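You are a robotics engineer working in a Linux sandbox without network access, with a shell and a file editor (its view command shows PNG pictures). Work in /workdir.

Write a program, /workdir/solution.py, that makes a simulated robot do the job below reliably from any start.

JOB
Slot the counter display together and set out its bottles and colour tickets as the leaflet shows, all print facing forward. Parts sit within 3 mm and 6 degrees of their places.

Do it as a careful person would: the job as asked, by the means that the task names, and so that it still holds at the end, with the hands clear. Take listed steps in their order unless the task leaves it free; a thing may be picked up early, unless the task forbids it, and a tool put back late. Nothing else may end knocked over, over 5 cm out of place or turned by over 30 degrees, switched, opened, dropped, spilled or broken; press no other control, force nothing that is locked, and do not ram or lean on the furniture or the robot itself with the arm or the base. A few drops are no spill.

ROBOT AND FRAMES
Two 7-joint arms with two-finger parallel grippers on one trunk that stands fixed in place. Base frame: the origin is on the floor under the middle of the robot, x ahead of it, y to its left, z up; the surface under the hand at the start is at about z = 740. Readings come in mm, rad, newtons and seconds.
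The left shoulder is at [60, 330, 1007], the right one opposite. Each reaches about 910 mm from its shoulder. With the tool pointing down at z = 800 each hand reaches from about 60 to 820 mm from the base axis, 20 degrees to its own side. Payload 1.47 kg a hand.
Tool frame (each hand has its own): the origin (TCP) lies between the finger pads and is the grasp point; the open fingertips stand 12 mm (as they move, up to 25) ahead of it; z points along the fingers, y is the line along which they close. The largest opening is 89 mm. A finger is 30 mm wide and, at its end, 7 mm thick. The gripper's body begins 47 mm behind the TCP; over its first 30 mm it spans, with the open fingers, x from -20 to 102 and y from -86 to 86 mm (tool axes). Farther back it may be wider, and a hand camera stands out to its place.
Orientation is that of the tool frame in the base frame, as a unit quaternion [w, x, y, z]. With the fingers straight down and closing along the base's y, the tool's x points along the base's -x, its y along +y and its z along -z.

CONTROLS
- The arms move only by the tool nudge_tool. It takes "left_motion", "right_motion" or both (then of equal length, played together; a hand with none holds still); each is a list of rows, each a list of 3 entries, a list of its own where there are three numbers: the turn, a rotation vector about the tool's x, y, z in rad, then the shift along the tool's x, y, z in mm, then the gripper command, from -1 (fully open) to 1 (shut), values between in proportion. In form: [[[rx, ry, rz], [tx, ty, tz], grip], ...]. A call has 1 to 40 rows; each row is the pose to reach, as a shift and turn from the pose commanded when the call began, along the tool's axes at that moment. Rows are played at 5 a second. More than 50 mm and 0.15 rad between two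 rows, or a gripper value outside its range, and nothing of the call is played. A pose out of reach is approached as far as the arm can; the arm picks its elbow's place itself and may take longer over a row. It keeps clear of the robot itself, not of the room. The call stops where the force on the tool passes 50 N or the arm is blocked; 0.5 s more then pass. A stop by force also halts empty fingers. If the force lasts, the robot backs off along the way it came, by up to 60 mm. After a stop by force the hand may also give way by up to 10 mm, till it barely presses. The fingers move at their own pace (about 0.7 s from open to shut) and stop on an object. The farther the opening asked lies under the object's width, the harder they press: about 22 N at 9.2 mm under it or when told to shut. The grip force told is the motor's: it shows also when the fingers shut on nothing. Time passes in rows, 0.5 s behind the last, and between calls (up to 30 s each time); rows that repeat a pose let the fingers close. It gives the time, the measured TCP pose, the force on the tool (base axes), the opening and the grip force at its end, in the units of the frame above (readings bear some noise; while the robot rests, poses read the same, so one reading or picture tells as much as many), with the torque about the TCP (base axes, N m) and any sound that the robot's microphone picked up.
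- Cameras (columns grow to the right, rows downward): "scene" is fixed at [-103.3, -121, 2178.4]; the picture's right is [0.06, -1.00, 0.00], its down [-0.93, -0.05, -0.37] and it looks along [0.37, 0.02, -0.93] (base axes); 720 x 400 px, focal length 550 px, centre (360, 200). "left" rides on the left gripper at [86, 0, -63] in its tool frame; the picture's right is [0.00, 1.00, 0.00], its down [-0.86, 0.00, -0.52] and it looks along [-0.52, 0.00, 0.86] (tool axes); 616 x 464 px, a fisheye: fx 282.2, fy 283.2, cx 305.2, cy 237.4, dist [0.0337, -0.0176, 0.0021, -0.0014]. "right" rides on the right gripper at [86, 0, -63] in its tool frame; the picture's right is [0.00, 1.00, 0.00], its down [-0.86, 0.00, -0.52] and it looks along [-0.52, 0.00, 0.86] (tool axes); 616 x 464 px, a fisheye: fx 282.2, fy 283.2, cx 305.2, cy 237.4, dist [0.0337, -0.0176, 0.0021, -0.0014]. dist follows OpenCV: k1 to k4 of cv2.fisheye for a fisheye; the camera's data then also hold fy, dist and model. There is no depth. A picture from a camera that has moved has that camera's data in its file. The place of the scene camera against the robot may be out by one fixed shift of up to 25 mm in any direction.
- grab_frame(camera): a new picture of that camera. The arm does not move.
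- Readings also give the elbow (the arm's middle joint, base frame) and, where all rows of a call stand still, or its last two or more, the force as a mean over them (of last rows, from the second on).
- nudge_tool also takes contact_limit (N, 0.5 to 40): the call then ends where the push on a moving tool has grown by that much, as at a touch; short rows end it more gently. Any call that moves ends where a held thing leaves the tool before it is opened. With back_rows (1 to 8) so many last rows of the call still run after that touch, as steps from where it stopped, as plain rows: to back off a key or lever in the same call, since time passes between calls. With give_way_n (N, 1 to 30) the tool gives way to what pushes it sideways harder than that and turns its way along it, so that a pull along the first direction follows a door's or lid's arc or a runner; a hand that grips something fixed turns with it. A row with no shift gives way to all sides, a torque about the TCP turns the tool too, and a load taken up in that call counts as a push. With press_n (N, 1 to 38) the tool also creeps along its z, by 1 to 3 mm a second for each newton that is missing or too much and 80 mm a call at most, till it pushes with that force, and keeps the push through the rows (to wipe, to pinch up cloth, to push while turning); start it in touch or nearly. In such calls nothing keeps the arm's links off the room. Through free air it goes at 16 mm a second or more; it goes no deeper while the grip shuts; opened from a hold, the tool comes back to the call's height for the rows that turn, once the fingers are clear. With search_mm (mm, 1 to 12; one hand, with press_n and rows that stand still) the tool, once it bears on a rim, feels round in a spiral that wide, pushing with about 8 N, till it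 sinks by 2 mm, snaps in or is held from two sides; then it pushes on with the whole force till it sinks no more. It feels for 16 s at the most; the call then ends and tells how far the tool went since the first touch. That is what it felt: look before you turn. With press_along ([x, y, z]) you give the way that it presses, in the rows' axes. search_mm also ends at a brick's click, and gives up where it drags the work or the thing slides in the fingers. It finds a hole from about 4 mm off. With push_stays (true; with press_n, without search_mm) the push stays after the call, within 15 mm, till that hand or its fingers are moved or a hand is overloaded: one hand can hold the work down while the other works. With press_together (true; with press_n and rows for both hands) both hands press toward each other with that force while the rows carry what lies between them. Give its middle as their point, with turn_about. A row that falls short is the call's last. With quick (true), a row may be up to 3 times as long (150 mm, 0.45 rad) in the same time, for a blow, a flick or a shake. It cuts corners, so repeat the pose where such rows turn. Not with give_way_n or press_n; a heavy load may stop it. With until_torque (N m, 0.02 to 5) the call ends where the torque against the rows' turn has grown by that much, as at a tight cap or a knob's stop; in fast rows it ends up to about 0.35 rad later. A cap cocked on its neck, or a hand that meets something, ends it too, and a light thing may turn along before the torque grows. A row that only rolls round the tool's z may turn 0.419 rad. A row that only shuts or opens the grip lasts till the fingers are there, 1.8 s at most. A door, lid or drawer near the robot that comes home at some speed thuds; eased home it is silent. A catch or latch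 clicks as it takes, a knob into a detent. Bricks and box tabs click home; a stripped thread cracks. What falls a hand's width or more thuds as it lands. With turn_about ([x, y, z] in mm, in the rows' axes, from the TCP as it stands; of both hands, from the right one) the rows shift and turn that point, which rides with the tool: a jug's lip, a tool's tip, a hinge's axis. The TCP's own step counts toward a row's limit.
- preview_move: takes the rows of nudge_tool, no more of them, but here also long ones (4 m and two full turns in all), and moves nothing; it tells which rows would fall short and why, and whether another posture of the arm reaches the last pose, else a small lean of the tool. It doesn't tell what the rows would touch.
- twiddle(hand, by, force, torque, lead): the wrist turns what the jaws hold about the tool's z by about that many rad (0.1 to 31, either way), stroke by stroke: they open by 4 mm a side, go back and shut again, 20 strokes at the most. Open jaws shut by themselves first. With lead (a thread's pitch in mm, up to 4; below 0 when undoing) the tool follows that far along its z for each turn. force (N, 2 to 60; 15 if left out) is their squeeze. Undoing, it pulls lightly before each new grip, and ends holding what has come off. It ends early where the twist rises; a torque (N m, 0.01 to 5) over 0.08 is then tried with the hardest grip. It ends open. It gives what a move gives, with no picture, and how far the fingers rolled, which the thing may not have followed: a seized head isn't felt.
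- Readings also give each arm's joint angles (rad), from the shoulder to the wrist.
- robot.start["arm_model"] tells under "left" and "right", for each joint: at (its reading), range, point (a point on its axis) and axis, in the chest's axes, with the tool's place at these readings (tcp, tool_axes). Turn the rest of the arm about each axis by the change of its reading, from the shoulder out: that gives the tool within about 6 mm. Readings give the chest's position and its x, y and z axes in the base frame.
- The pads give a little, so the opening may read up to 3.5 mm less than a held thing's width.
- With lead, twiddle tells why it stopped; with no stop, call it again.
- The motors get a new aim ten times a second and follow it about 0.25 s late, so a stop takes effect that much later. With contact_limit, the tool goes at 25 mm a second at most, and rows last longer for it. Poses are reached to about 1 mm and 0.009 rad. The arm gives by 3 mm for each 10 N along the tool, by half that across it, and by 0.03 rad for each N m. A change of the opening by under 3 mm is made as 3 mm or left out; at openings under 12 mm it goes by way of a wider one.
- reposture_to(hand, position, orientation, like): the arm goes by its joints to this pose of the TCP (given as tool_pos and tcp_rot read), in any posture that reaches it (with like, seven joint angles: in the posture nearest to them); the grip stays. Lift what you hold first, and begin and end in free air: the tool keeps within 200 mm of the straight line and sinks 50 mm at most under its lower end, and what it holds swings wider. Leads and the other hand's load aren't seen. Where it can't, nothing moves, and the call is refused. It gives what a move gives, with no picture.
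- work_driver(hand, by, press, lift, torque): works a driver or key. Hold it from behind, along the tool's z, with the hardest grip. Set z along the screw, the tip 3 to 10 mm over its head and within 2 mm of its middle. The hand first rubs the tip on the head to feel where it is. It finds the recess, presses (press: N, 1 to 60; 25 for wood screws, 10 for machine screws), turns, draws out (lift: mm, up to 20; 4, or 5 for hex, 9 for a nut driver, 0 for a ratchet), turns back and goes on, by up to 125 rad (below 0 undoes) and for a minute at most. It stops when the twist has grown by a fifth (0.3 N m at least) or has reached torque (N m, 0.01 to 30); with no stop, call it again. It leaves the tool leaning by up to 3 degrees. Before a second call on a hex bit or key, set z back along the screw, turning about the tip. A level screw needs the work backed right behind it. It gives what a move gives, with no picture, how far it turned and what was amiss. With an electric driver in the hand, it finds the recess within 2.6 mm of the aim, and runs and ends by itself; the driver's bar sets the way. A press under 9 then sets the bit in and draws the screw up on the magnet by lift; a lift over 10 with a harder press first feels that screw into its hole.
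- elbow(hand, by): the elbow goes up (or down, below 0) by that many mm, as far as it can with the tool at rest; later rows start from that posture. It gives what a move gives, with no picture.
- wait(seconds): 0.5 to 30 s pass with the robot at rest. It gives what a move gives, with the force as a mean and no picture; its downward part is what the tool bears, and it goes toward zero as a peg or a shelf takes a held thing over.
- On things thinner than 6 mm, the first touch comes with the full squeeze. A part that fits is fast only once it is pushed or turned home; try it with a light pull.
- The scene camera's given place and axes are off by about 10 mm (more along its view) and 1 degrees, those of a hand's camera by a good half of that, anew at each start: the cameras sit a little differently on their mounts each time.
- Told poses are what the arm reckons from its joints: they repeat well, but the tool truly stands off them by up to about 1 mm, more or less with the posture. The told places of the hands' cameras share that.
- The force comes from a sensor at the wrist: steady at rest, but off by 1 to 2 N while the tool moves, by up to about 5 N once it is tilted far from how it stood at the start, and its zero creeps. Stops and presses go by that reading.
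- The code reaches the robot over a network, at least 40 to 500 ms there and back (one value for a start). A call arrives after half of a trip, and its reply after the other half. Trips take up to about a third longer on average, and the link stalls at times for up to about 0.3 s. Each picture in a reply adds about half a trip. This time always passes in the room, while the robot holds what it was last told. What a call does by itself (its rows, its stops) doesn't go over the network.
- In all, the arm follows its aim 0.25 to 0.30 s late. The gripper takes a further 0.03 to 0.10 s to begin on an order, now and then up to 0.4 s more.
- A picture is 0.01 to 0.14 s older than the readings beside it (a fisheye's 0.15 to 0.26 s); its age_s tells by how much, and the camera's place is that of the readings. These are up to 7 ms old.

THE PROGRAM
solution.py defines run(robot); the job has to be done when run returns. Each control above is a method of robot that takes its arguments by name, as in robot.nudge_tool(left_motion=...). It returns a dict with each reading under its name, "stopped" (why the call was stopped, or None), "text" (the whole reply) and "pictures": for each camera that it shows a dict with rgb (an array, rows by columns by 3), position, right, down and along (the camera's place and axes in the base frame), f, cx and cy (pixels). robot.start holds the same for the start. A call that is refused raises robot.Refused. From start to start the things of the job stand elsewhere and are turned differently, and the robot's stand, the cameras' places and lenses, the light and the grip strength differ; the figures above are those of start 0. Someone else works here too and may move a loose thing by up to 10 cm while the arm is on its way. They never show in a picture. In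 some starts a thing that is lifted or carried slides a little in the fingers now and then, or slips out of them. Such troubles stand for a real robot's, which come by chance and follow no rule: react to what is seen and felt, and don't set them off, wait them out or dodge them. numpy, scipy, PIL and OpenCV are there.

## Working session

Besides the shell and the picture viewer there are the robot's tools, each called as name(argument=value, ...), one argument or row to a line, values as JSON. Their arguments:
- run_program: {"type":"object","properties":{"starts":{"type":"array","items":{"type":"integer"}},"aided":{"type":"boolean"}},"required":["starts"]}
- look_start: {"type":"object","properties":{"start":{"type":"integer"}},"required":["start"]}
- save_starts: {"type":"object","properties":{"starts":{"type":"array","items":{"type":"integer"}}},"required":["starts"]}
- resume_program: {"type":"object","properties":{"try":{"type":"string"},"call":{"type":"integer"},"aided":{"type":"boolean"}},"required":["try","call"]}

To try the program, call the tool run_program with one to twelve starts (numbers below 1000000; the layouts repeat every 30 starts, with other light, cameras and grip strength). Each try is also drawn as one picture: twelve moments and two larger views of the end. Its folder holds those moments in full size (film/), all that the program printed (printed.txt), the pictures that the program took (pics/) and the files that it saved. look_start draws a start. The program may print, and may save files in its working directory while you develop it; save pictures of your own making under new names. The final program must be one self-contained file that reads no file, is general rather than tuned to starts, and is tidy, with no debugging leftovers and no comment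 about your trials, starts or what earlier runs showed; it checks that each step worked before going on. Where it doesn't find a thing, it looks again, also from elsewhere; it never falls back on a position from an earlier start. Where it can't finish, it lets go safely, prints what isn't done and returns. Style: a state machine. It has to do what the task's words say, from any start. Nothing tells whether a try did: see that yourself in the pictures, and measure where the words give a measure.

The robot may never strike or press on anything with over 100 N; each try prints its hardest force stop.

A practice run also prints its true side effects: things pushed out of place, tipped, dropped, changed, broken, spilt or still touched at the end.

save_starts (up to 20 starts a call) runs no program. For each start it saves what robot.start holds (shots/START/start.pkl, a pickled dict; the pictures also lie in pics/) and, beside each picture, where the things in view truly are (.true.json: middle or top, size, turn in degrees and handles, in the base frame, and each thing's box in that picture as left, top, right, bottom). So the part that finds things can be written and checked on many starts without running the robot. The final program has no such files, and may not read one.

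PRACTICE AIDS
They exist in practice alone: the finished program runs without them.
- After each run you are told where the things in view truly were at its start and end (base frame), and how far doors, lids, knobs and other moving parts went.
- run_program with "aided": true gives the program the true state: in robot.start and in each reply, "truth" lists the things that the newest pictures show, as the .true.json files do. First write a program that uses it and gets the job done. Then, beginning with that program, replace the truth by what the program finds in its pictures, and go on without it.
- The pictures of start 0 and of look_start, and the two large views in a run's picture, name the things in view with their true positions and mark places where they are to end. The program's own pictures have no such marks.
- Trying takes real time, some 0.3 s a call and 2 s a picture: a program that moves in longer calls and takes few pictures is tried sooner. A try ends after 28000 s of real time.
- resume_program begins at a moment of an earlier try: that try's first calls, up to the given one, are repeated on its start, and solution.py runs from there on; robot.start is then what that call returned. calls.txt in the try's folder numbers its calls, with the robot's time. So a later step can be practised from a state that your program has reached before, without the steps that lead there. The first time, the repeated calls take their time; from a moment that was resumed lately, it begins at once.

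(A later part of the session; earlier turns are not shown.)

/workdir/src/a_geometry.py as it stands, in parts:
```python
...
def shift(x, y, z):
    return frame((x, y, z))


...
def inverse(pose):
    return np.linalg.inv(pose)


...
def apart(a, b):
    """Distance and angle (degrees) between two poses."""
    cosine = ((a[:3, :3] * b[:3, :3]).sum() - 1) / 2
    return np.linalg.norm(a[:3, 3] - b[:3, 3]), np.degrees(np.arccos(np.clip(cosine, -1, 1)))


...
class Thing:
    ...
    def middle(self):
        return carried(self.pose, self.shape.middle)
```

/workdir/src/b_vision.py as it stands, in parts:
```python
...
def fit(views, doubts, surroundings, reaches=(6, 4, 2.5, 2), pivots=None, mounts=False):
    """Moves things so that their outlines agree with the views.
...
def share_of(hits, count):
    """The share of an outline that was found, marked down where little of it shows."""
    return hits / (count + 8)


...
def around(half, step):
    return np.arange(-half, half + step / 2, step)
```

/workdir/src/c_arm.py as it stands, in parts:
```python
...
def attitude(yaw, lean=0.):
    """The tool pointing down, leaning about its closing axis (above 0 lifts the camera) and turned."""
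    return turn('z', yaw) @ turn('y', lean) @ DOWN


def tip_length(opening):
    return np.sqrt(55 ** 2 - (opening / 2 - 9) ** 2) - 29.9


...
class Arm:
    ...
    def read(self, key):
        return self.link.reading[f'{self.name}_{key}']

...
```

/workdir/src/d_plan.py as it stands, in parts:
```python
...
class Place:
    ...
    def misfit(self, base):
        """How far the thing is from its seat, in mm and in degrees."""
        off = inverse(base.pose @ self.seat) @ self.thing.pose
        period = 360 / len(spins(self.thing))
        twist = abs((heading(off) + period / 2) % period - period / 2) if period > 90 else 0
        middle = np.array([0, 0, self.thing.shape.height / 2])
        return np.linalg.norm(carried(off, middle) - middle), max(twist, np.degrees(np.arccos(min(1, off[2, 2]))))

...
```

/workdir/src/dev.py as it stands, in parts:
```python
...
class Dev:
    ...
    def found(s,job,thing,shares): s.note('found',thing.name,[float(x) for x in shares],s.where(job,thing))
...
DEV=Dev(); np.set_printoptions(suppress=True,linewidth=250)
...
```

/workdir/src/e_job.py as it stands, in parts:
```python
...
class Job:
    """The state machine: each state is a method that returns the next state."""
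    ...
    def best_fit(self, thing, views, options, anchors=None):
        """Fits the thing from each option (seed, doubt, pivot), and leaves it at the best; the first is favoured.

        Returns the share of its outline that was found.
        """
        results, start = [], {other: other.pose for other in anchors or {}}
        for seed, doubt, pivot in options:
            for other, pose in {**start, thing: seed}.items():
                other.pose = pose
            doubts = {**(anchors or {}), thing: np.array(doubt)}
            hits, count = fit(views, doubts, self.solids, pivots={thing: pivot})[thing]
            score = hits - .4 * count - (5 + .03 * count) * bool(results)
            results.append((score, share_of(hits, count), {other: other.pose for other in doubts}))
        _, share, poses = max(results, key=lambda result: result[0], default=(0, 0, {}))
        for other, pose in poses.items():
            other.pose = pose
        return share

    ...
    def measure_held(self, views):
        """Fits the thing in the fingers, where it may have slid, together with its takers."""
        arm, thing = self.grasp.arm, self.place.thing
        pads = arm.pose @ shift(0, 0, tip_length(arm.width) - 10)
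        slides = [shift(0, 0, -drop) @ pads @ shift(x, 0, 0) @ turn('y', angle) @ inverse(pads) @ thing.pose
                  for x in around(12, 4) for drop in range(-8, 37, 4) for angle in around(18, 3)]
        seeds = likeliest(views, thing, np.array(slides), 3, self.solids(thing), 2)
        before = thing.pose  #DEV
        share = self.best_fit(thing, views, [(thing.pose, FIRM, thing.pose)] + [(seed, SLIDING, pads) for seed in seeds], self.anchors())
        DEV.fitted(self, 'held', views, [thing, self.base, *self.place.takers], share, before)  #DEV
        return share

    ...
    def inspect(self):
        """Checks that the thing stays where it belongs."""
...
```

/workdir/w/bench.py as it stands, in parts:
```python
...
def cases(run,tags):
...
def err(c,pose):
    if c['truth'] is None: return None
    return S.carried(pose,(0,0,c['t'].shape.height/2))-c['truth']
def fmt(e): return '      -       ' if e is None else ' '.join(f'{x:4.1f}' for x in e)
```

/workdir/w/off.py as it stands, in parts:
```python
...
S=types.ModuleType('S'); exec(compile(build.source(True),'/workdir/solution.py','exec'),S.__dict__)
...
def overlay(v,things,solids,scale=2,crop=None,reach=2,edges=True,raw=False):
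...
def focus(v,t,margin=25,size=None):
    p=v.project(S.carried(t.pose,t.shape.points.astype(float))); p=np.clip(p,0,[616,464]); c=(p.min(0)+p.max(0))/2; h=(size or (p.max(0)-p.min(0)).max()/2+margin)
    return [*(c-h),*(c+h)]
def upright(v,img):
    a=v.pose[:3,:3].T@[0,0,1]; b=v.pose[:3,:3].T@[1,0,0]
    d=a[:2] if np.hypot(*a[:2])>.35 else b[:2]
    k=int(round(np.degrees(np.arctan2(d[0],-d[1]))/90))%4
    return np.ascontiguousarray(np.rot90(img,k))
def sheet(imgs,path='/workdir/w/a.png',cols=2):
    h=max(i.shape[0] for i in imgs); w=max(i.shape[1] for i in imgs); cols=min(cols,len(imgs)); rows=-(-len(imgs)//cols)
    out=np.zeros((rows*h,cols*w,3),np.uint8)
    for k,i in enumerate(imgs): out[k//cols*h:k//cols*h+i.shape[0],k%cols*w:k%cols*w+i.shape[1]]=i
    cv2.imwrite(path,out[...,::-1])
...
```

View /workdir/w/a.png

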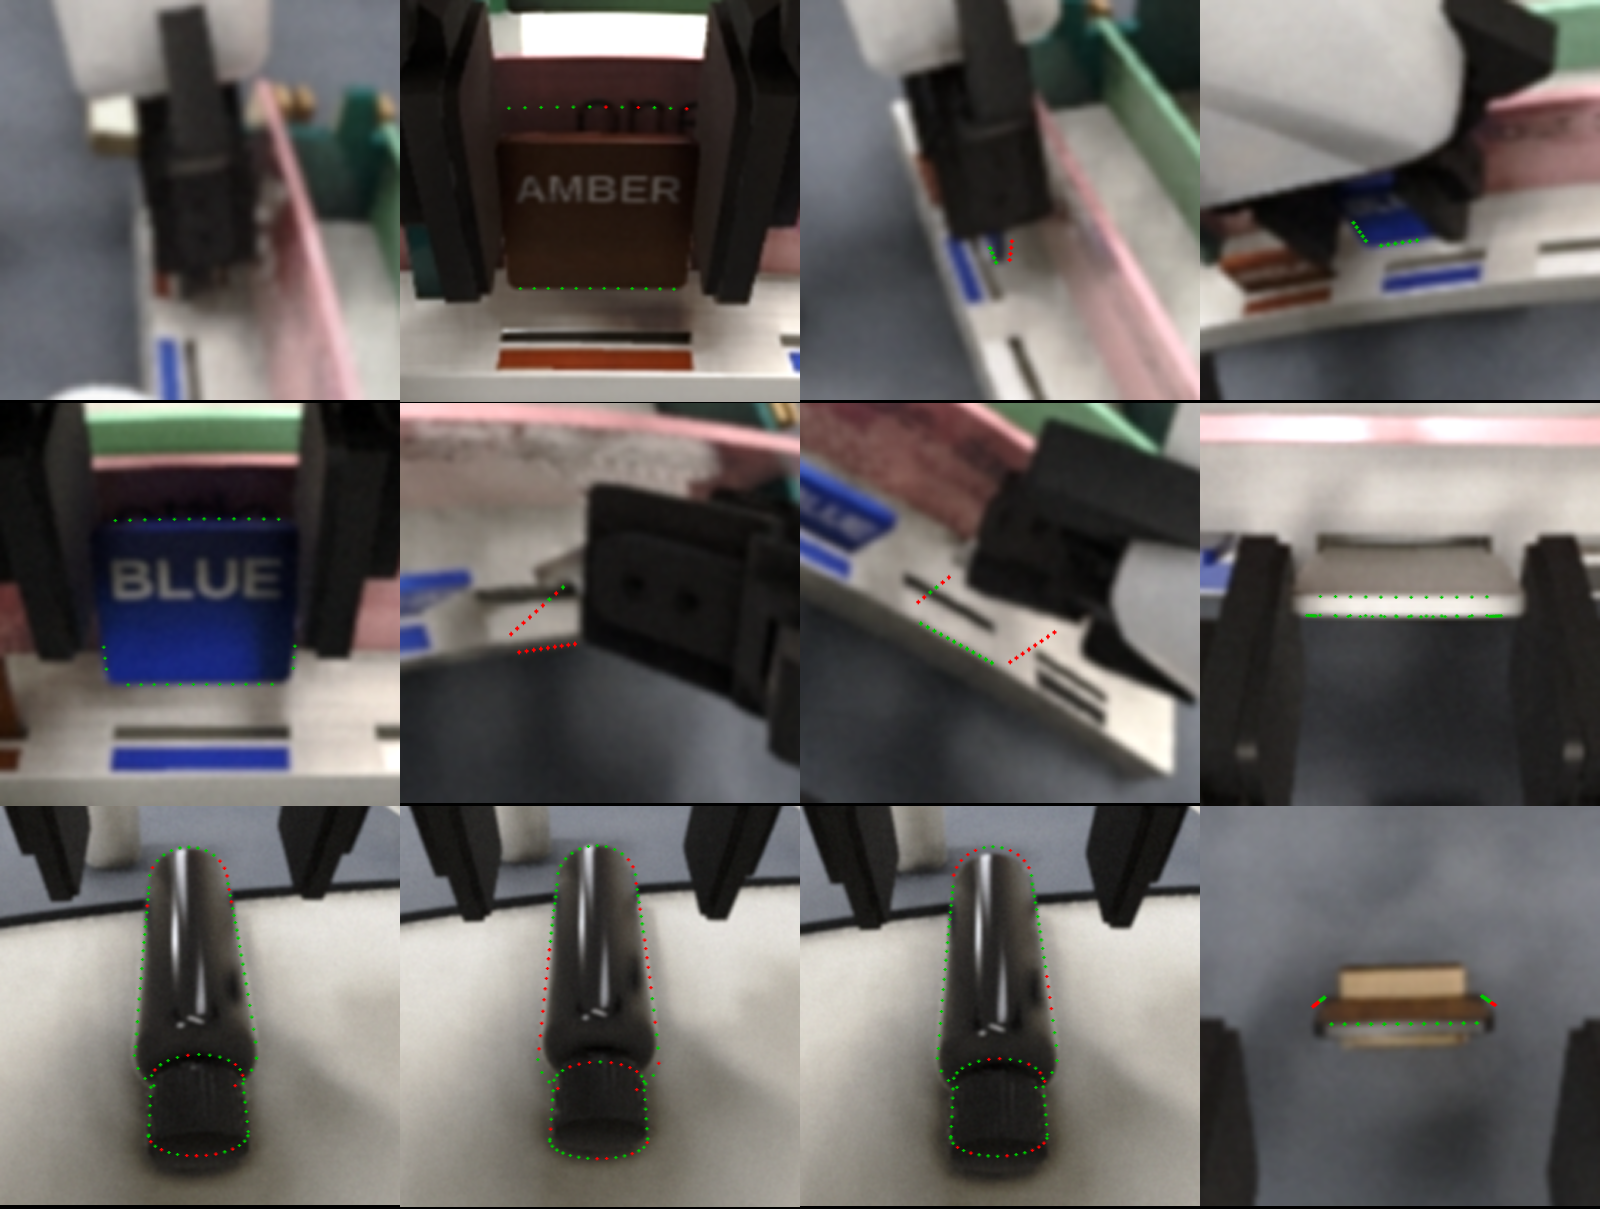

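```bash
cd /workdir; for r in 0 1 3 6 7 8; do echo "--- $r"; awk '/approach .* ticket/{p=1} p' runs/016_start$r/log.txt | grep -E "plan|held|MET|inspect|TROUBLE" | cut -c1-120 | awk '{$1="";$2=""}1' | head -34; done | head -150
```

```text
--- 0
  plan amber ticket 18 [((3.8), 'right', [-11.0, 0.0, 41.0], -1, 0, 14, 0)]
  f72 held 3 0.8 moved [-0.6 0.2 0.2] [ 0.1 -0.4 -0. ]
  low 2 [0. 0.] MET [-0.4 0.1 7.4] [-4. 5. 0.]
  low -5 [0. 0.] MET [ 0.2 -0. -3.1] [-4. -3. -2.]
  f73 held 1 0.0 moved [-0. 0. 0.] [-0. 0. -0.]
  f74 inspect 2 0.75 moved [-0.2 0.5 1.3] [-0. -0.1 0.5] [-84. 78.5 -11.8] r[-0.2 -0.2 0.4]
  plan blue ticket 16 [((3.8), 'right', [-6.0, 0.0, 41.0], 0, 0, 14, 0)]
  f76 held 3 0.77 moved [-0.5 -0. 0.2] [-0. -0.3 0. ] err [ -0.8 -53.1 30.6] tilt 0
  low 7.5 [0. 0.] MET [-0.4 0.4 9.7] [ 3. 3. -3.]
  low -2.5 [0. 0.] MET [ 0.1 -0.2 -1.9] [ 3. 3. -3.]
  f77 held 1 0.5 moved [-1. 0. -1.4] [ 0. -0. -0.] err [ -1.7 -52.7 -0.9] tilt 0
  f78 inspect 2 0.81 moved [1. 0.2 1.5] [ 0. -0.2 -0. ] [-83.9 26. -11.9] r[ 0.2 -0. -0.2] err [ -0.7 -52.
  plan white ticket 16 [((5.7), 'left', [-6.0, 0.0, 41.0], 0, 0, 14, 0)]
  f80 held 3 0.68 moved [-2.5 -0.2 1.5] [-0. -0.6 -0. ]
  low 7.5 [0. 0.] MET [ 0.2 -0.2 11.3] [-6. -2. -4.]
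  low 7.8 [0. 0.] MET [ 0.3 -0.4 11.3] [-6. -2. -4.]
  low 7.8 [0.7 0. ] MET [ 0.8 -0.5 11.1] [ 4. -2. -3.]
  low 7.8 [-0.7 0. ] MET [-0.8 -0.2 10.9] [3. 0. 5.]
  low 7.8 [0. 0.7] MET [-0. 0.9 11. ] [ 2. -2. -3.]
  low 7.8 [ 0. -0.7] MET [-0.2 -1.1 11.2] [ 2. 0. -3.]
  low 7.8 [0.6 0.6] MET [ 0.7 0.3 11.3] [-5. 7. 4.]
  low 7.8 [ 0.6 -0.6] MET [ 1.1 -0.6 11.2] [ 3. -2. 5.]
  low 7.8 [-0.6 0.6] MET [-1.2 0.5 11.1] [ 4. 0. -3.]
  low 7.8 [-0.6 -0.6] MET [ 0.1 -1.2 11.3] [-4. 0. -4.]
  low 7.8 [1.4 0. ] MET [ 1. 0.2 11.1] [-5. -2. 4.]
  low 7.8 [-1.4 0. ] MET [-0.8 -0.6 11.1] [ 4. 0. -5.]
  low 7.8 [0. 1.4] MET [ 0.1 1.3 11.3] [5. 0. 4.]
  low 7.8 [ 0. -1.4] MET [ 0.6 -1.1 11. ] [-3. 0. 7.]
  low 7.8 [2.1 0. ] MET [ 2.6 -0.1 11.1] [-4. 0. -4.]
  low 7.8 [-2.1 0. ] MET [-2.2 -0.1 10.6] [7. 0. 6.]
  low 7.8 [0. 2.1] MET [-0.2 1.7 11. ] [-4. 0. -4.]
  low 7.8 [ 0. -2.1] MET [ 0.4 -2.4 10.9] [-4. -2. -4.]
  TROUBLE the white ticket does not go in
  f81 held 3 0.77 moved [ 2. 0.2 -0.6] [ 0. -1. 0.]
--- 1
  plan amber ticket 18 [((4.0), 'left', [-10.0, 0.0, 40.0], 0, 0, 8, 0)]
  f53 held 3 0.71 moved [ 0.7 -0.2 -1.2] [-0. -2.4 0. ]
  low 7.5 [0. 0.] MET [ 0.2 -0.2 9.3] [-0. -1. -1.]
  low 5.8 [0. 0.] MET [-0.7 -0.1 9.3] [-0. -5. -3.]
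  low -5 [0.7 0. ] MET [ 0.8 -0.4 -2.8] [-4. 3. -3.]
  f54 held 1 0.44 moved [-10.5 -0. 15. ] [ 0. 11.8 0. ]
  TROUBLE the amber ticket is not down in its seat
  f55 held 2 0.42 moved [-17. -0. 4.7] [-0. 12.6 0. ] err [-22.8 -1.1 17. ] tilt 11
  low 15.0 [0. 0.] MET [-9.1 -0.9 20.4] [ 4. 11. -3.]
  low 16.9 [0. 0.] MET [-9.1 -0.6 20.5] [ 4. 11. -1.]
  low 21.6 [0.7 0. ] MET [-9.1 -0.6 21.6] [-3. 1. -1.]
  low 16.9 [0.7 0. ] MET [-9.1 -0.5 21.6] [-3. 1. -1.]
  low 21.6 [-0.7 0. ] MET [-9.1 -0.4 22.6] [-1. 5. -5.]
  low 16.9 [-0.7 0. ] MET [-9.2 -0.7 22.3] [ 1. -3. 2.]
  low 21.6 [0. 0.7] MET [-9. -0.3 22.8] [-0. 1. -2.]
  low 16.9 [0. 0.7] MET [-9. -0.4 22.6] [-0. 3. -2.]
  low 21.6 [ 0. -0.7] MET [-8.8 -0.8 22.3] [-0. 3. -2.]
  low 16.9 [ 0. -0.7] MET [-8.9 -0.9 21.7] [ 4. -5. 5.]
  low 21.6 [0.6 0.6] MET [-8.9 -0.6 23.1] [ 1. 9. -6.]
  low 16.9 [0.6 0.6] MET [-9.3 -0.6 22.3] [1. 9. 2.]
  low 21.6 [ 0.6 -0.6] MET [-9.1 -0.7 22. ] [-2. -3. -3.]
  low 16.9 [ 0.6 -0.6] MET [-9. -0.7 22.2] [-4. -3. -2.]
  low 21.6 [-0.6 0.6] MET [-8.7 -0.4 23.4] [-4. 1. -3.]
  low 16.9 [-0.6 0.6] MET [-8.7 -0.4 22.9] [-2. -7. -3.]
  low 21.6 [-0.6 -0.6] MET [-9.1 -0.7 21.9] [3. 9. 1.]
  low 16.9 [-0.6 -0.6] MET [-9. -0.5 21.9] [ 6. 7. -1.]
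  low 21.6 [1.4 0. ] MET [-8.9 -0.5 22.4] [-1. 3. 1.]
  low 16.9 [1.4 0. ] MET [-9.1 -0.8 21.9] [-8. -7. 10.]
  low 21.6 [-1.4 0. ] MET [-8.8 -0.6 23.4] [ 4. 3. -3.]
  low 16.9 [-1.4 0. ] MET [-8.9 -0.7 23.2] [ 4. 3. -1.]
  low 21.6 [0. 1.4] MET [-8.8 -1.1 22. ] [ 3. 7. -6.]
  low 16.9 [0. 1.4] MET [-8.8 -1.2 21.7] [ 7. -3. 2.]
  low 21.6 [ 0. -1.4] MET [-8.7 -1.3 22.8] [-4. 11. -2.]
  low 16.9 [ 0. -1.4] MET [-8.7 -1.3 22.8] [-4. 11. -2.]
--- 3
  plan amber ticket 16 [((6.0), 'left', [-10.0, 0.0, 40.0], 1, 0, 8, 0)]
  f59 held 3 0.76 moved [-0.7 0.1 0.8] [ 0. -1.9 0. ]
  low 7.5 [0. 0.] MET [ 0.2 0.4 10.2] [ 0. -6. 4.]
  low -5 [0. 0.] MET [ 0.1 0. -1.6] [ 0. -6. 4.]
  f60 held 1 0.11 moved [ 1.5 -0. 0. ] [-0. -0.2 -0. ]
  f61 inspect 2 0.78 moved [-1.5 0.4 -0.6] [-0.1 0.4 -0.6] [-83.9 78.4 -12.2] r[-0.1 -0.1 -0.4]
  plan blue ticket 12 [((7.1), 'left', [-5.0, 0.0, 40.0], -1, 0, 8, 0)]
  f63 held 3 0.69 moved [-0.8 0.1 0.7] [-0. 0.6 0. ]
  low 7.5 [0. 0.] MET [-0.1 0. 11.1] [ 2. 3. -4.]
  low 7.6 [0. 0.] MET [ 0.1 0. 11. ] [ 0. -1. -2.]
  low 7.6 [0.7 0. ] MET [ 0.5 -0.2 11.1] [ 0. -1. -2.]
  low 7.5 [-0.7 0. ] MET [-0.8 -0.3 7.1] [-2. 5. 2.]
  low -2.5 [-0.7 0. ] MET [-1.1 -0.4 2.3] [-2. 3. 2.]
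  low -1.2 [-0.7 0. ] MET [-1.2 -0.4 2.3] [-2. 3. 2.]
  low -1.2 [0. 0.] MET [-0.4 -0.1 2.3] [ 4. -3. -2.]
  low -1.2 [-1.4 0. ] MET [-0.9 -0.3 3.1] [-6. -1. -7.]
  low -1.2 [-0.7 0.7] MET [-0.7 -0.2 3.5] [-4. -1. -2.]
  low -1.2 [-0.7 -0.7] MET [-0.8 -0.2 3.7] [5. 3. 8.]
  low -1.2 [-0.1 0.6] MET [-0.7 0.1 2.8] [ 2. 1. -2.]
  low -1.2 [-0.1 -0.6] MET [-0.6 0.1 3.9] [ 0. 5. -4.]
  low -1.2 [-1.3 0.6] MET [-0.5 0. 2.3] [-2. -3. -2.]
  low -1.2 [-1.3 -0.6] MET [-0.5 -0. 2.5] [ 3. -1. 6.]
  low -1.2 [0.7 0. ] MET [-0.5 0. 3.1] [-2. 5. -4.]
  low -1.2 [-2.1 0. ] MET [-0.9 0.3 2.6] [ 2. -1. 2.]
  low -1.2 [-0.7 1.4] MET [-0.8 0.1 3.8] [-4. -1. -2.]
  low -1.2 [-0.7 -1.4] MET [-0.6 0.4 2.7] [14. 3. 3.]
  low -1.2 [1.4 0. ] MET [-0.6 0.3 3.1] [-4. 11. -2.]
  low -1.2 [-2.8 0. ] MET [-1.2 0.1 2.5] [ 0. -7. -4.]
  low -1.2 [-0.7 2.1] MET [-1. 0.3 2.5] [-8. -3. -1.]
  low -1.2 [-0.7 -2.1] MET [-0.7 0. 3. ] [11. 5. 11.]
  TROUBLE the blue ticket does not go in
  f64 held 3 0.72 moved [ 0.7 0.3 -4. ] [0. 0.8 0. ]
  low -2.5 [0. 0.] MET [-0.2 -0.6 -1.1] [0. 5. 0.]
  f65 held 1 0.05 moved [-6.3 0. 7.2] [0. 0.2 0. ]
--- 6
  plan amber ticket 16 [((6.8), 'left', [-10.0, 0.0, 40.0], 0, 0, 8, 0)]
  f79 held 3 0.76 moved [ 0.2 -0. 0.1] [-0. -0.6 0. ]
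  low 2 [0. 0.] MET [ 0.6 -0.3 2.2] [-5. -0. -1.]
  low -2.5 [0. 0.] MET [ 0.3 -0.2 -1.8] [ 3. 2. -2.]
  f80 held 1 0.35 moved [-3.5 0. 3.5] [ 0. -3. 0.]
  f81 inspect 2 0.81 moved [ 3.3 -0.1 -3.6] [-0.5 2.9 -0. ] [-83.7 77.7 -11.8] r[-0.3 -0. -0.1]
  plan blue ticket 12 [((8.5), 'left', [-10.0, 0.0, 40.0], 0, 0, 8, 0)]
  f83 held 3 0.72 moved [-0. -0.2 0.1] [-0. 1.2 -0. ]
  low -5 [0. 0.] MET [ 0.3 -0.5 -2.2] [ -7. -10. -3.]
  f84 held 1 0.05 moved [2.1 0. 0.9] [-0. -5.9 -0. ]
  f85 inspect 2 0.77 moved [-2.3 0.1 -0.5] [ 0.5 6.4 -0.1] [-83.9 25.6 -12.1] r[ 0.1 -0. -0.3]
  plan white ticket 18 [((6.2), 'right', [-13.0, 0.0, 42.0], 0, 0, 22, 0)]
  f87 held 3 0.81 moved [-0. 0. 1.2] [-0. -0.4 0. ]
  low -5 [0. 0.] MET [-0.2 0.4 -1.9] [ 5. -0. -1.]
  f88 held 1 0.0 moved [-0. 0. -0.] [ 0. 0. -0.]
  f89 inspect 2 0.64 moved [-1.4 -0.1 0.9] [-0.4 -0.2 0.1] [-85.6 -25.6 -11. ] r[-0.1 -0.2 0. ]
  plan black ticket 14 [((5.3), 'left', [-10.0, 0.0, 40.0], 0, 0, 8, 0)]
  f91 held 3 0.78 moved [-0.6 -0.2 0.9] [-0.1 0.4 0. ]
  low -2.5 [0. 0.] MET [ 0.3 0.5 -1.6] [ -2. -10. -0.]
  f92 held 1 0.44 moved [-0.1 -0. -0.1] [-0. 0. 0.]
  f93 inspect 2 0.83 moved [ 0.4 -0.9 -0.7] [0.2 0.6 0.1] [-83.4 -78.4 -12.3] r[0.1 0. 0.1]
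--- 7
  plan amber ticket 18 [((4.3), 'left', [-10.0, 0.0, 40.0], 0, 0, 8, 0)]
  f58 held 3 0.74 moved [ 1.1 -0.2 -0.2] [-0. -1.4 0. ]
  low 2 [0. 0.] MET [0.5 0.1 7.9] [-2. -2. 1.]
  low 4.4 [0. 0.] MET [0.6 0.2 7.6] [-2. -2. 1.]
  low 4.4 [0.7 0. ] MET [0.9 0.2 8.7] [-2. -2. 1.]
  low 4.4 [-0.7 0. ] MET [0.3 0.2 9.1] [ 4. 0. -1.]
  low 4.4 [0. 0.7] MET [0.3 0.4 8.8] [-0. 2. 1.]
  low 4.4 [ 0. -0.7] MET [ 0.3 -0.3 9.4] [-2. 2. 1.]
  low 2 [0.6 0.6] MET [0.4 0.2 2.3] [-2. 6. 1.]
  low -2.5 [0.6 0.6] MET [ 0.2 0.3 -1.7] [-2. -2. 1.]
  f59 held 1 0.4 moved [ 1.3 -0. -0.6] [-0. -0.2 -0. ]
  f60 inspect 2 0.86 moved [-1. 0. 0.8] [-0. 0.4 -0.1] [-83.5 78.4 -11.5] r[-0.1 0.1 -0. ]
  plan blue ticket 14 [((6.6), 'right', [-11.0, 0.0, 41.0], 0, 0, 14, 0)]
  TROUBLE the left arm did not get through: it fell short
  TROUBLE the left arm did not get through: it fell short
  TROUBLE the left arm did not get through: it fell short
  TROUBLE the left arm did not get through: it fell short
  TROUBLE the left arm did not get through: it fell short
  TROUBLE the left arm did not get through: it fell short
  TROUBLE the left arm did not get through: it fell short
  f62 held 1 0.78 moved [-1.2 -0.2 0.6] [ 0. 0.9 -0. ]
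  low 7.5 [0. 0.] MET [0.2 0.5 9.9] [ 0. -0. -4.]
```

```bash
cd /workdir/w; export OMP_NUM_THREADS=1; cat > b4.py <<'E'
from bench import *
def best_fit(self, thing, views, options, anchors=None):
    results, start = [], {other: other.pose for other in anchors or {}}
    for seed, doubt, pivot in options:
        for other, pose in {**start, thing: seed}.items(): other.pose = pose
        doubts = {**(anchors or {}), thing: np.array(doubt)}
        hits, count = S.fit(views, doubts, self.solids, pivots={thing: pivot})[thing]
        results.append((hits,count,thing.pose))
    self.results=results; return 0
S.Job.best_fit=best_fit
for run in sys.argv[1:]:
    for c in cases(run,('held',)):
        J,V,t=c['J'],c['V'],c['t']; J.room=J.base.pose; S.DEV.fitted=lambda *a:None
        if c['state']=='release' and t.kind in('ticket','bottle'): continue
        J.measure_held(V); arm=J.grasp.arm; pads=arm.pose@S.shift(0,0,S.tip_length(arm.width)-10); R=J.results
        sc=[h-.4*n-(5+.03*n)*(k>0) for k,(h,n,p) in enumerate(R)]; sh=[S.share_of(h,n) for h,n,p in R]
        if np.argmax(sc)>0 or max(sh)>sh[0]+.03:
            print(run,c['k'],c['state'],t.name,'tool z',arm.pose[:3,2].round(2))
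            for (h,n,p),a,b in zip(R,sc,sh):
                d=(p@S.inverse(c['before'])@pads-pads)[:3,3]
                print(f'     {h:4.0f}/{n:3d} score {a:5.1f} share {b:.2f} slide',d.round(1),round(S.apart(p,c['before'])[1],1),'err',fmt(err(c,p)))
E
python b4.py 016_0 016_1 016_3 > /tmp/b1 2>&1 & python b4.py 016_6 016_7 016_8 > /tmp/b2 2>&1; wait; cat /tmp/b1 /tmp/b2 | cut -c1-200
```

```text
016_1 3 align left side panel tool z [ 0.33 -0.   -0.94]
       55/134 score   1.4 share 0.39 slide [-2.  -0.7 -0.9] 0.6 err -1.6 -0.8  4.1
       98/137 score  33.6 share 0.67 slide [-0.8  0.1 -5.3] 3.1 err  0.1 -0.1 -0.5
       45/128 score -15.0 share 0.33 slide [-3.8 -0.2  1.6] 3.7 err -4.1 -0.3  6.6
016_1 8 release right side panel tool z [ 0.17  0.01 -0.99]
       42/ 53 score  21.3 share 0.70 slide [-0.6 -1.  -0. ] 0.3 err -0.5 -0.8 -0.1
       44/ 52 score  16.6 share 0.73 slide [-2.6 -0.   1. ] 0.2 err -2.4  0.2  1.0
       30/ 45 score   5.2 share 0.56 slide [ -2.8   0.1 -11.1] 8.6 err -0.5  0.3 -7.9
016_1 15 align rear rail tool z [-0.01 -0.34 -0.94]
       61/147 score   2.2 share 0.39 slide [-2.4 -0.9 -1.2] 0.9 err -1.7 -0.4  7.1
      122/151 score  52.6 share 0.77 slide [-0.3 -1.5 -8.6] 0.6 err  0.3 -1.0 -0.2
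       94/151 score  24.6 share 0.59 slide [ -0.3 -10.2  -8.8] 0.7 err  0.4 -9.7 -0.4
016_1 16 release rear rail tool z [-0.01 -0.34 -0.94]
       57/ 73 score  27.8 share 0.70 slide [-0.1  0.4 -0.2] 0.2 err -0.4 -0.2 -0.5
       60/ 73 score  23.6 share 0.74 slide [ 0.1  0.6 -0.5] 0.2 err -0.3 -0.0 -0.8
       51/ 80 score  11.6 share 0.58 slide [  0.  -10.8  -0.3] 0.1 err -0.4 -11.4 -0.6
016_1 27 align header sign tool z [-0.   -0.95 -0.3 ]
      111/209 score  27.4 share 0.51 slide [-0.1  1.  -0.8] 1.1 err -0.8 -1.6  3.6
      199/219 score  99.8 share 0.88 slide [-0.2  1.  -1.9] 2.6 err  0.1 -0.0 -0.4
       60/242 score -49.1 share 0.24 slide [ -0.3   0.4 -23.5] 5.4 err -0.1 -6.1 -10.6
016_1 55 align amber ticket tool z [ 0.29  0.   -0.96]
       13/ 24 score   3.4 share 0.41 slide [ 0.4 -0.   1.5] 0.1 err       -       
       26/ 38 score   5.2 share 0.58 slide [-14.3  -0.1   4.4] 13.0 err       -       
       21/ 24 score   5.7 share 0.66 slide [ 0.4 -0.  -5.8] 6.6 err       -       
016_3 4 align left side panel tool z [ 0.17 -0.01 -0.99]
       44/187 score -31.3 share 0.22 slide [-0.2  0.4 -0.1] 0.5 err -0.2  0.5 28.5
      146/190 score  59.8 share 0.74 slide [  0.2   0.5 -27.7] 0.5 err  0.2  0.7  0.8
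       62/186 score -23.0 share 0.32 slide [ -3.5  -0.1 -17.5] 6.5 err -3.5  0.1  8.6
016_3 5 align left side panel tool z [ 0.14 -0.   -0.99]
       99/158 score  35.8 share 0.60 slide [ 0.8  0.5 -2.1] 0.6 err -0.1 -0.1  3.1
      116/159 score  42.1 share 0.69 slide [ 1.1  0.7 -4.4] 0.7 err  0.2  0.6  0.8
       46/187 score -39.4 share 0.24 slide [  4.4   0.  -16.6] 9.0 err  0.3 -0.4 -7.5
016_3 64 align blue ticket tool z [ 0.15  0.   -0.99]
       16/ 38 score   0.3 share 0.34 slide [-0.4  0.2 -0.3] 0.0 err       -       
       44/ 49 score  17.9 share 0.77 slide [ 4.5  0.8 -6.1] 4.8 err       -       
       58/ 86 score  16.5 share 0.62 slide [  0.8   0.2 -19.6] 19.4 err       -       
016_3 68 align white ticket tool z [ 0.5   0.   -0.87]
       25/ 42 score   8.2 share 0.50 slide [-0.4 -0.3  0.2] 0.4 err       -       
       68/ 95 score  21.6 share 0.66 slide [ -4.2   0.  -12.7] 14.1 err       -       
       24/ 54 score  -4.2 share 0.39 slide [ -7.7  -0.  -27.8] 3.1 err       -       
016_3 76 align black ticket tool z [ 0.14 -0.   -0.99]
       27/ 44 score   9.4 share 0.52 slide [0.3 0.3 0.1] 0.1 err       -       
       32/ 43 score   8.5 share 0.63 slide [7.4 0.2 1.4] 16.9 err       -       
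       28/ 42 score   4.9 share 0.56 slide [-2.7 -0.   8.3] 12.1 err       -       
016_6 4 release left side panel tool z [ 0.17 -0.01 -0.99]
       52/ 61 score  27.1 share 0.75 slide [ 0.3 -0.5 -0.1] 0.2 err  0.7 -0.3 -0.8
       50/ 55 score  20.9 share 0.79 slide [ 2.6  0.1 -5.6] 3.8 err  3.1  0.3 -4.9
       42/ 53 score  14.7 share 0.70 slide [  3.4   0.3 -10.4] 6.7 err  4.0  0.4 -8.7
016_6 45 align tall blue bottle tool z [ 0.25 -0.24 -0.94]
       76/140 score  20.0 share 0.51 slide [0.1 0.  0.3] 0.2 err  0.4 -0.4 13.1
      118/165 score  41.5 share 0.68 slide [  1.   -0.8 -13.7] 1.0 err  0.5 -0.7 -0.8
       80/141 score  13.9 share 0.53 slide [ 0.2 -0.   0.8] 0.3 err  0.5 -0.6 13.6
016_6 46 align tall blue bottle tool z [ 0.25 -0.24 -0.94]
       83/143 score  25.8 share 0.55 slide [ 0.3 -0.3  0.1] 0.2 err  0.1  0.4 12.8
      108/164 score  32.0 share 0.62 slide [  1.2  -1.1 -13.9] 1.0 err  0.3  0.1 -1.1
       80/144 score  12.6 share 0.52 slide [ 0.5 -0.5  0.8] 0.1 err  0.2  0.1 13.5
016_6 47 align tall blue bottle tool z [ 0.25 -0.24 -0.94]
       73/140 score  17.0 share 0.49 slide [ 0.2 -0.6 -0.2] 0.2 err -0.1  0.2 12.5
      111/165 score  35.0 share 0.64 slide [  1.   -0.8 -13.8] 0.7 err  0.2  0.4 -1.0
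       82/141 score  15.9 share 0.55 slide [ 0.2 -0.5 -0.4] 0.2 err -0.1  0.2 12.3
016_6 48 align tall blue bottle tool z [ 0.25 -0.24 -0.94]
       75/142 score  18.2 share 0.50 slide [ 0.1 -0.4  0.2] 0.3 err  0.2  0.4 13.0
      115/165 score  39.0 share 0.66 slide [  1.2  -1.  -13.9] 1.0 err  0.5  0.3 -1.0
       76/140 score  11.3 share 0.52 slide [ 0.4 -0.5  1. ] 0.2 err  0.3  0.3 13.8
016_6 49 align tall blue bottle tool z [ 0.25 -0.24 -0.94]
       80/144 score  22.4 share 0.53 slide [-0.3  0.2 -0. ] 0.3 err -0.2 -0.2 13.1
      115/165 score  39.0 share 0.66 slide [  0.7  -0.5 -13.7] 1.1 err  0.1 -0.2 -0.5
       70/141 score   4.4 share 0.47 slide [ 0.3 -0.3  1.8] 0.4 err  0.1 -0.4 14.9
016_6 50 align tall blue bottle tool z [ 0.25 -0.24 -0.94]
       78/143 score  20.8 share 0.52 slide [-0.  0.  0.] 0.3 err  0.2 -0.4 13.3
      113/163 score  37.9 share 0.66 slide [  1.   -0.8 -13.7] 1.0 err  0.4 -0.6 -0.3
       78/142 score  12.4 share 0.52 slide [ 0.2 -0.1  0.9] 0.2 err  0.3 -0.6 14.2
016_6 51 align tall blue bottle tool z [ 0.25 -0.24 -0.94]
       62/120 score  13.5 share 0.48 slide [ 0.7 -0.5  0.5] 0.2 err  0.0  0.3 13.8
      106/145 score  38.1 share 0.69 slide [  1.6  -1.5 -13.5] 1.4 err  0.2 -0.0 -0.1
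       64/121 score   7.5 share 0.50 slide [ 0.8 -0.8  1.5] 0.1 err  0.3 -0.0 14.8
016_7 58 align amber ticket tool z [ 0.14  0.   -0.99]
       42/ 49 score  21.9 share 0.73 slide [ 0.5 -0.4  0. ] 0.2 err       -       
       44/ 48 score  18.4 share 0.79 slide [-0.6 -0.3  0.1] 2.1 err       -       
       38/ 54 score   9.3 share 0.60 slide [ 7.1  0.2 -2.8] 5.6 err       -       
016_8 10 release right side panel tool z [ 0.64 -0.   -0.77]
       19/ 26 score   8.6 share 0.56 slide [-0.   0.1 -0. ] 0.0 err -1.1 -0.3  0.8
       21/ 26 score   4.8 share 0.62 slide [ 2.8  0.  -5.5] 5.9 err  1.5 -0.4 -5.0
       16/ 27 score  -0.1 share 0.47 slide [  6.7   0.  -14.7] 14.3 err  4.8 -0.4 -14.6
016_8 18 release rear rail tool z [-0.01 -0.17 -0.99]
       54/ 66 score  27.1 share 0.72 slide [-0.2  0.2 -0.1] 0.2 err -0.1  0.9 -0.6
       56/ 67 score  22.7 share 0.75 slide [-0.   0.3 -0.4] 0.1 err  0.1  1.0 -0.8
       48/ 59 score  17.6 share 0.72 slide [ 0.1 13.  -0.6] 0.1 err  0.2 13.7 -1.0
016_8 53 align tall black bottle tool z [ 0.27  0.27 -0.93]
       80/140 score  24.0 share 0.54 slide [0.2 1.2 0.9] 0.2 err -0.4 -0.1  0.1
       54/115 score  -0.9 share 0.43 slide [ 5.9  5.9 12. ] 5.0 err  1.8  0.9 11.5
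      100/136 score  36.5 share 0.69 slide [0.5 1.2 1.5] 0.1 err -0.2  0.1  0.7
```

```bash
cd /workdir; python - <<'P'
p='src/e_job.py'; s=open(p).read()
s=s.replace("""        \"\"\"Fits the thing from each option (seed, doubt, pivot), and leaves it at the best; the first is favoured.

        Returns the share of its outline that was found.""","""        \"\"\"Fits the thing from each option (seed, doubt, pivot), and leaves it at the best.

        The first option is favoured, and so is its attitude. Returns the share of the outline that was found.""")
s=s.replace("score = hits - .4 * count - (5 + .03 * count) * bool(results)","score = hits - .4 * count - (5 + .03 * count) * bool(results) - (apart(thing.pose, options[0][0])[1] / 3) ** 2")
s=s.replace("for x in around(12, 4) for drop in range(-8, 37, 4) for angle in around(18, 3)]","for x in around(4 * wide, 4) for drop in range(-4 * wide, 37, 4) for angle in around(9 * wide, 3)]")
s=s.replace("        pads = arm.pose @ shift(0, 0, tip_length(arm.width) - 10)\n","        pads, wide = arm.pose @ shift(0, 0, tip_length(arm.width) - 10), min(self.place.tries, 2)\n")
open(p,'w').write(s)
P
cd w; export OMP_NUM_THREADS=1; cat > b5.py <<'E'
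from bench import *
R={}; G={}
S.DEV.fitted=lambda *a:None
for run in sys.argv[1:]:
    for c in cases(run,('inspect','hover')):
        J,V,t=c['J'],c['V'],c['t']; J.room=J.base.pose; S.DEV.loud=False
        if c['tag']=='inspect':
            J.snap=lambda *a:V; place=J.place; J.target=c['before']
            if t.kind=='ticket': J.target=J.base.pose@[p for p in J.places if p.thing is t][0].seat
            sh=[]; ob=J.best_fit
            def bf(*a,**k): sh.append(ob(*a,**k)); return sh[-1]
            J.best_fit=bf; lose=t.lose; t.lose=lambda:None; J.inspect(); e=err(c,t.pose); m=place.misfit(J.base)
            R.setdefault(t.kind,[]).append((c['share'],sh[0],0 if e is None else abs(e).max(),*m))
            if sh[0]<.5 or m[0]>2 or m[1]>3 or e is not None and abs(e).max()>2: print(run,c['k'],t.name,c['share'],round(sh[0],2),fmt(err(c,c['old'])),'|',fmt(e),np.round(m,1))
        else:
            t.pose=c['old']; arm=J.left if V[0].camera is J.left.camera else J.right
            for o in J.things:
                if o is not t and not o.done and o.pose is not None and np.linalg.norm(o.middle()-arm.pose[:3,3])<260:
                    p=o.pose; h,n=S.fit(V,{o:S.LOOSE/2},J.solids,(4,2.5,2))[o]; o.pose=p
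                    if n>30:
                        G.setdefault(o.kind+' '+o.colour,[]).append(h/n)
                        if h<.33*n: print('   recheck',run,c['k'],t.name,'->',o.name,round(h),n)
for k,v in sorted(R.items()):
    v=np.array(v); print(f'{k:10s} n{len(v):2d} old {v[:,0].min():.2f}/{v[:,0].mean():.2f} new {v[:,1].min():.2f}/{v[:,1].mean():.2f} err {v[:,2].mean():.1f}/{v[:,2].max():.1f} misfit {v[:,3].mean():.1f}/{v[:,3].max():.1f} {v[:,4].max():.1f}')
for k,v in sorted(G.items()): print(k,len(v),np.percentile(v,[0,10,50]).round(2))
E
python b5.py 016_0 016_1 016_3 > /tmp/b1 2>&1 & python b5.py 016_6 016_7 016_8 > /tmp/b2 2>&1; wait; cat /tmp/b1 /tmp/b2 | cut -c1-200
```

```text
016_0 58 small amber bottle 0.63 0.54 -0.3  0.7  1.1 |  4.0 -0.2 -1.3 [4.6 1.2]
016_1 21 header sign 0.83 0.85 -1.3 -1.0  1.1 | -0.6 -0.9 -1.7 [2.  0.6]
016_1 29 header sign 0.59 0.7 -0.3 -0.3 -1.9 | -0.2 -0.3 -2.0 [1.6 0.6]
016_1 41 tall blue bottle 0.55 0.37  0.2 -0.9 -0.5 |  0.7 -1.3 12.5 [13.4  0.2]
016_1 45 tall white bottle 0.75 0.77 -0.1 -1.4 -1.5 | -0.5 -1.3 -1.6 [2.2 0.2]
016_3 31 header sign 0.64 0.74  0.3  0.9  0.6 | -1.8  1.6  5.2 [4.9 1.5]
016_3 49 tall blue bottle 0.57 0.74 -0.9  0.1  0.8 | -0.5  0.2  0.9 [2.3 0.4]
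bottle     n15 old 0.39/0.60 new 0.37/0.69 err 1.9/12.5 misfit 2.4/13.4 1.8
panel      n 6 old 0.48/0.58 new 0.63/0.70 err 1.1/1.7 misfit 0.9/1.5 0.9
strip      n15 old 0.59/0.79 new 0.70/0.83 err 1.2/5.2 misfit 1.1/4.9 1.5
ticket     n 9 old 0.73/0.79 new 0.75/0.81 err 0.0/0.0 misfit 0.4/0.9 0.2
tier       n 4 old 0.88/0.90 new 0.86/0.88 err 0.8/1.2 misfit 0.9/1.5 0.7
bottle amber 19 [0.72 0.75 0.87]
bottle black 14 [0.59 0.66 0.78]
bottle blue 16 [0.73 0.78 0.88]
bottle white 28 [0.58 0.73 0.83]
panel teal 4 [0.69 0.7  0.77]
strip green 3 [0.95 0.96 0.98]
strip pink 17 [0.74 0.86 0.95]
ticket amber 2 [0.91 0.92 0.93]
ticket black 9 [0.74 0.74 1.  ]
ticket blue 4 [0.86 0.88 0.93]
ticket white 7 [0.76 0.79 0.82]
tier cream 6 [0.54 0.55 0.79]
tier gold 9 [0.83 0.95 0.99]
016_6 21 header sign 0.52 0.48  7.1 -4.7 -1.2 |  7.0 -4.6 -1.1 [3.6 1.8]
016_6 61 tall black bottle 0.41 0.6  0.3 -0.9 -2.9 |  0.7 -0.7 -2.2 [1.3 0.4]
016_7 5 left side panel 0.64 0.68 -0.9 -1.3  0.7 |  0.6 -0.7 -1.5 [2.8 2.8]
016_7 64 blue ticket 0.81 0.03       -        |       -        [104.4   2.2]
bottle     n19 old 0.41/0.60 new 0.60/0.72 err 1.2/2.2 misfit 1.2/1.8 2.9
panel      n 6 old 0.43/0.56 new 0.62/0.70 err 1.2/1.6 misfit 1.1/2.8 2.8
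strip      n15 old 0.52/0.83 new 0.48/0.86 err 1.4/7.0 misfit 1.0/3.6 1.8
ticket     n11 old 0.64/0.76 new 0.03/0.69 err 0.0/0.0 misfit 9.9/104.4 2.2
tier       n 5 old 0.74/0.84 new 0.87/0.88 err 0.9/1.4 misfit 1.0/1.3 0.5
bottle amber 12 [0.68 0.75 0.85]
bottle black 22 [0.54 0.7  0.85]
bottle blue 16 [0.67 0.76 0.84]
bottle white 10 [0.45 0.52 0.84]
panel teal 3 [0.72 0.73 0.74]
strip green 3 [0.95 0.95 0.95]
strip pink 16 [0.62 0.86 0.91]
ticket amber 5 [0.8  0.83 0.93]
ticket black 16 [0.45 0.59 0.92]
ticket blue 10 [0.73 0.77 0.9 ]
ticket white 9 [0.73 0.76 0.85]
tier cream 12 [0.75 0.79 0.83]
tier gold 9 [0.56 0.78 0.98]
```

```bash
cd /workdir/w; export OMP_NUM_THREADS=1; cat > b6.py <<'E'
from bench import *
imgs=[]; S.DEV.fitted=lambda *a:None; S.DEV.loud=False
of=S.fit
def fit(views,doubts,*a,**k):
    r=of(views,doubts,*a,**k); t=list(doubts)[-1]; print('    ',np.round(r[t]),fmt(err(c,t.pose)),np.round(c['J'].place.misfit(c['J'].base),1))
    if not fit.n:
        for v in views:
            cr=focus(v,t,25); imgs.append(upright(v,overlay(v,list(doubts),c['J'].solids,400/(int(cr[2])-int(cr[0])),cr)))
    fit.n+=1
    return r
S.fit=fit
for arg in sys.argv[1:]:
    run,k=arg.split(':')
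    for c in cases(run,('inspect',)):
        if c['k']!=int(k): continue
        J,V,t=c['J'],c['V'],c['t']; J.room=J.base.pose; fit.n=0
        J.snap=lambda *a:V; J.target=c['before']; print(arg,t.name,J.place.thing.name,'target err',fmt(err(c,J.target))); J.inspect()
        break
sheet(imgs,cols=4)
E
python b6.py 016_0:58 016_1:41 016_3:31 016_7:5 016_6:21 016_7:64
```

```text
016_0:58 small amber bottle small amber bottle target err  4.2 -0.5 -1.3
     [ 86. 151.]  4.0 -0.2 -1.3 [4.6 1.2]
     [ 82. 150.]  4.2 -0.0 -1.2 [4.8 1. ]
016_1:41 tall blue bottle tall blue bottle target err  1.2 -1.4 12.6
     [ 71. 183.]  0.7 -1.3 12.5 [13.4  0.2]
     [ 72. 184.]  1.1 -0.8 12.1 [13.  1.]
016_3:31 header sign header sign target err  1.6  0.7  0.1
     [132. 178.]  0.4  0.9  0.3 [0.6 0.2]
     [172. 225.] -1.8  1.6  5.2 [4.9 1.5]
016_7:5 left side panel left side panel target err  0.5 -0.5 -1.6
     [136. 191.]  0.6 -0.7 -1.5 [2.8 2.8]
     [162. 230.] -0.9 -1.2  0.9 [0.8 0.4]
016_6:21 header sign header sign target err  6.6 -1.2  0.3
     [ 70. 176.]  6.4 -2.5  0.4 [2.4 0.5]
     [126. 252.]  7.0 -4.6 -1.1 [3.6 1.8]
016_7:64 blue ticket blue ticket target err       -       
     [34. 34.]       -        [1.1 0.6]
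     [23. 39.]       -        [8.8 0.6]
```

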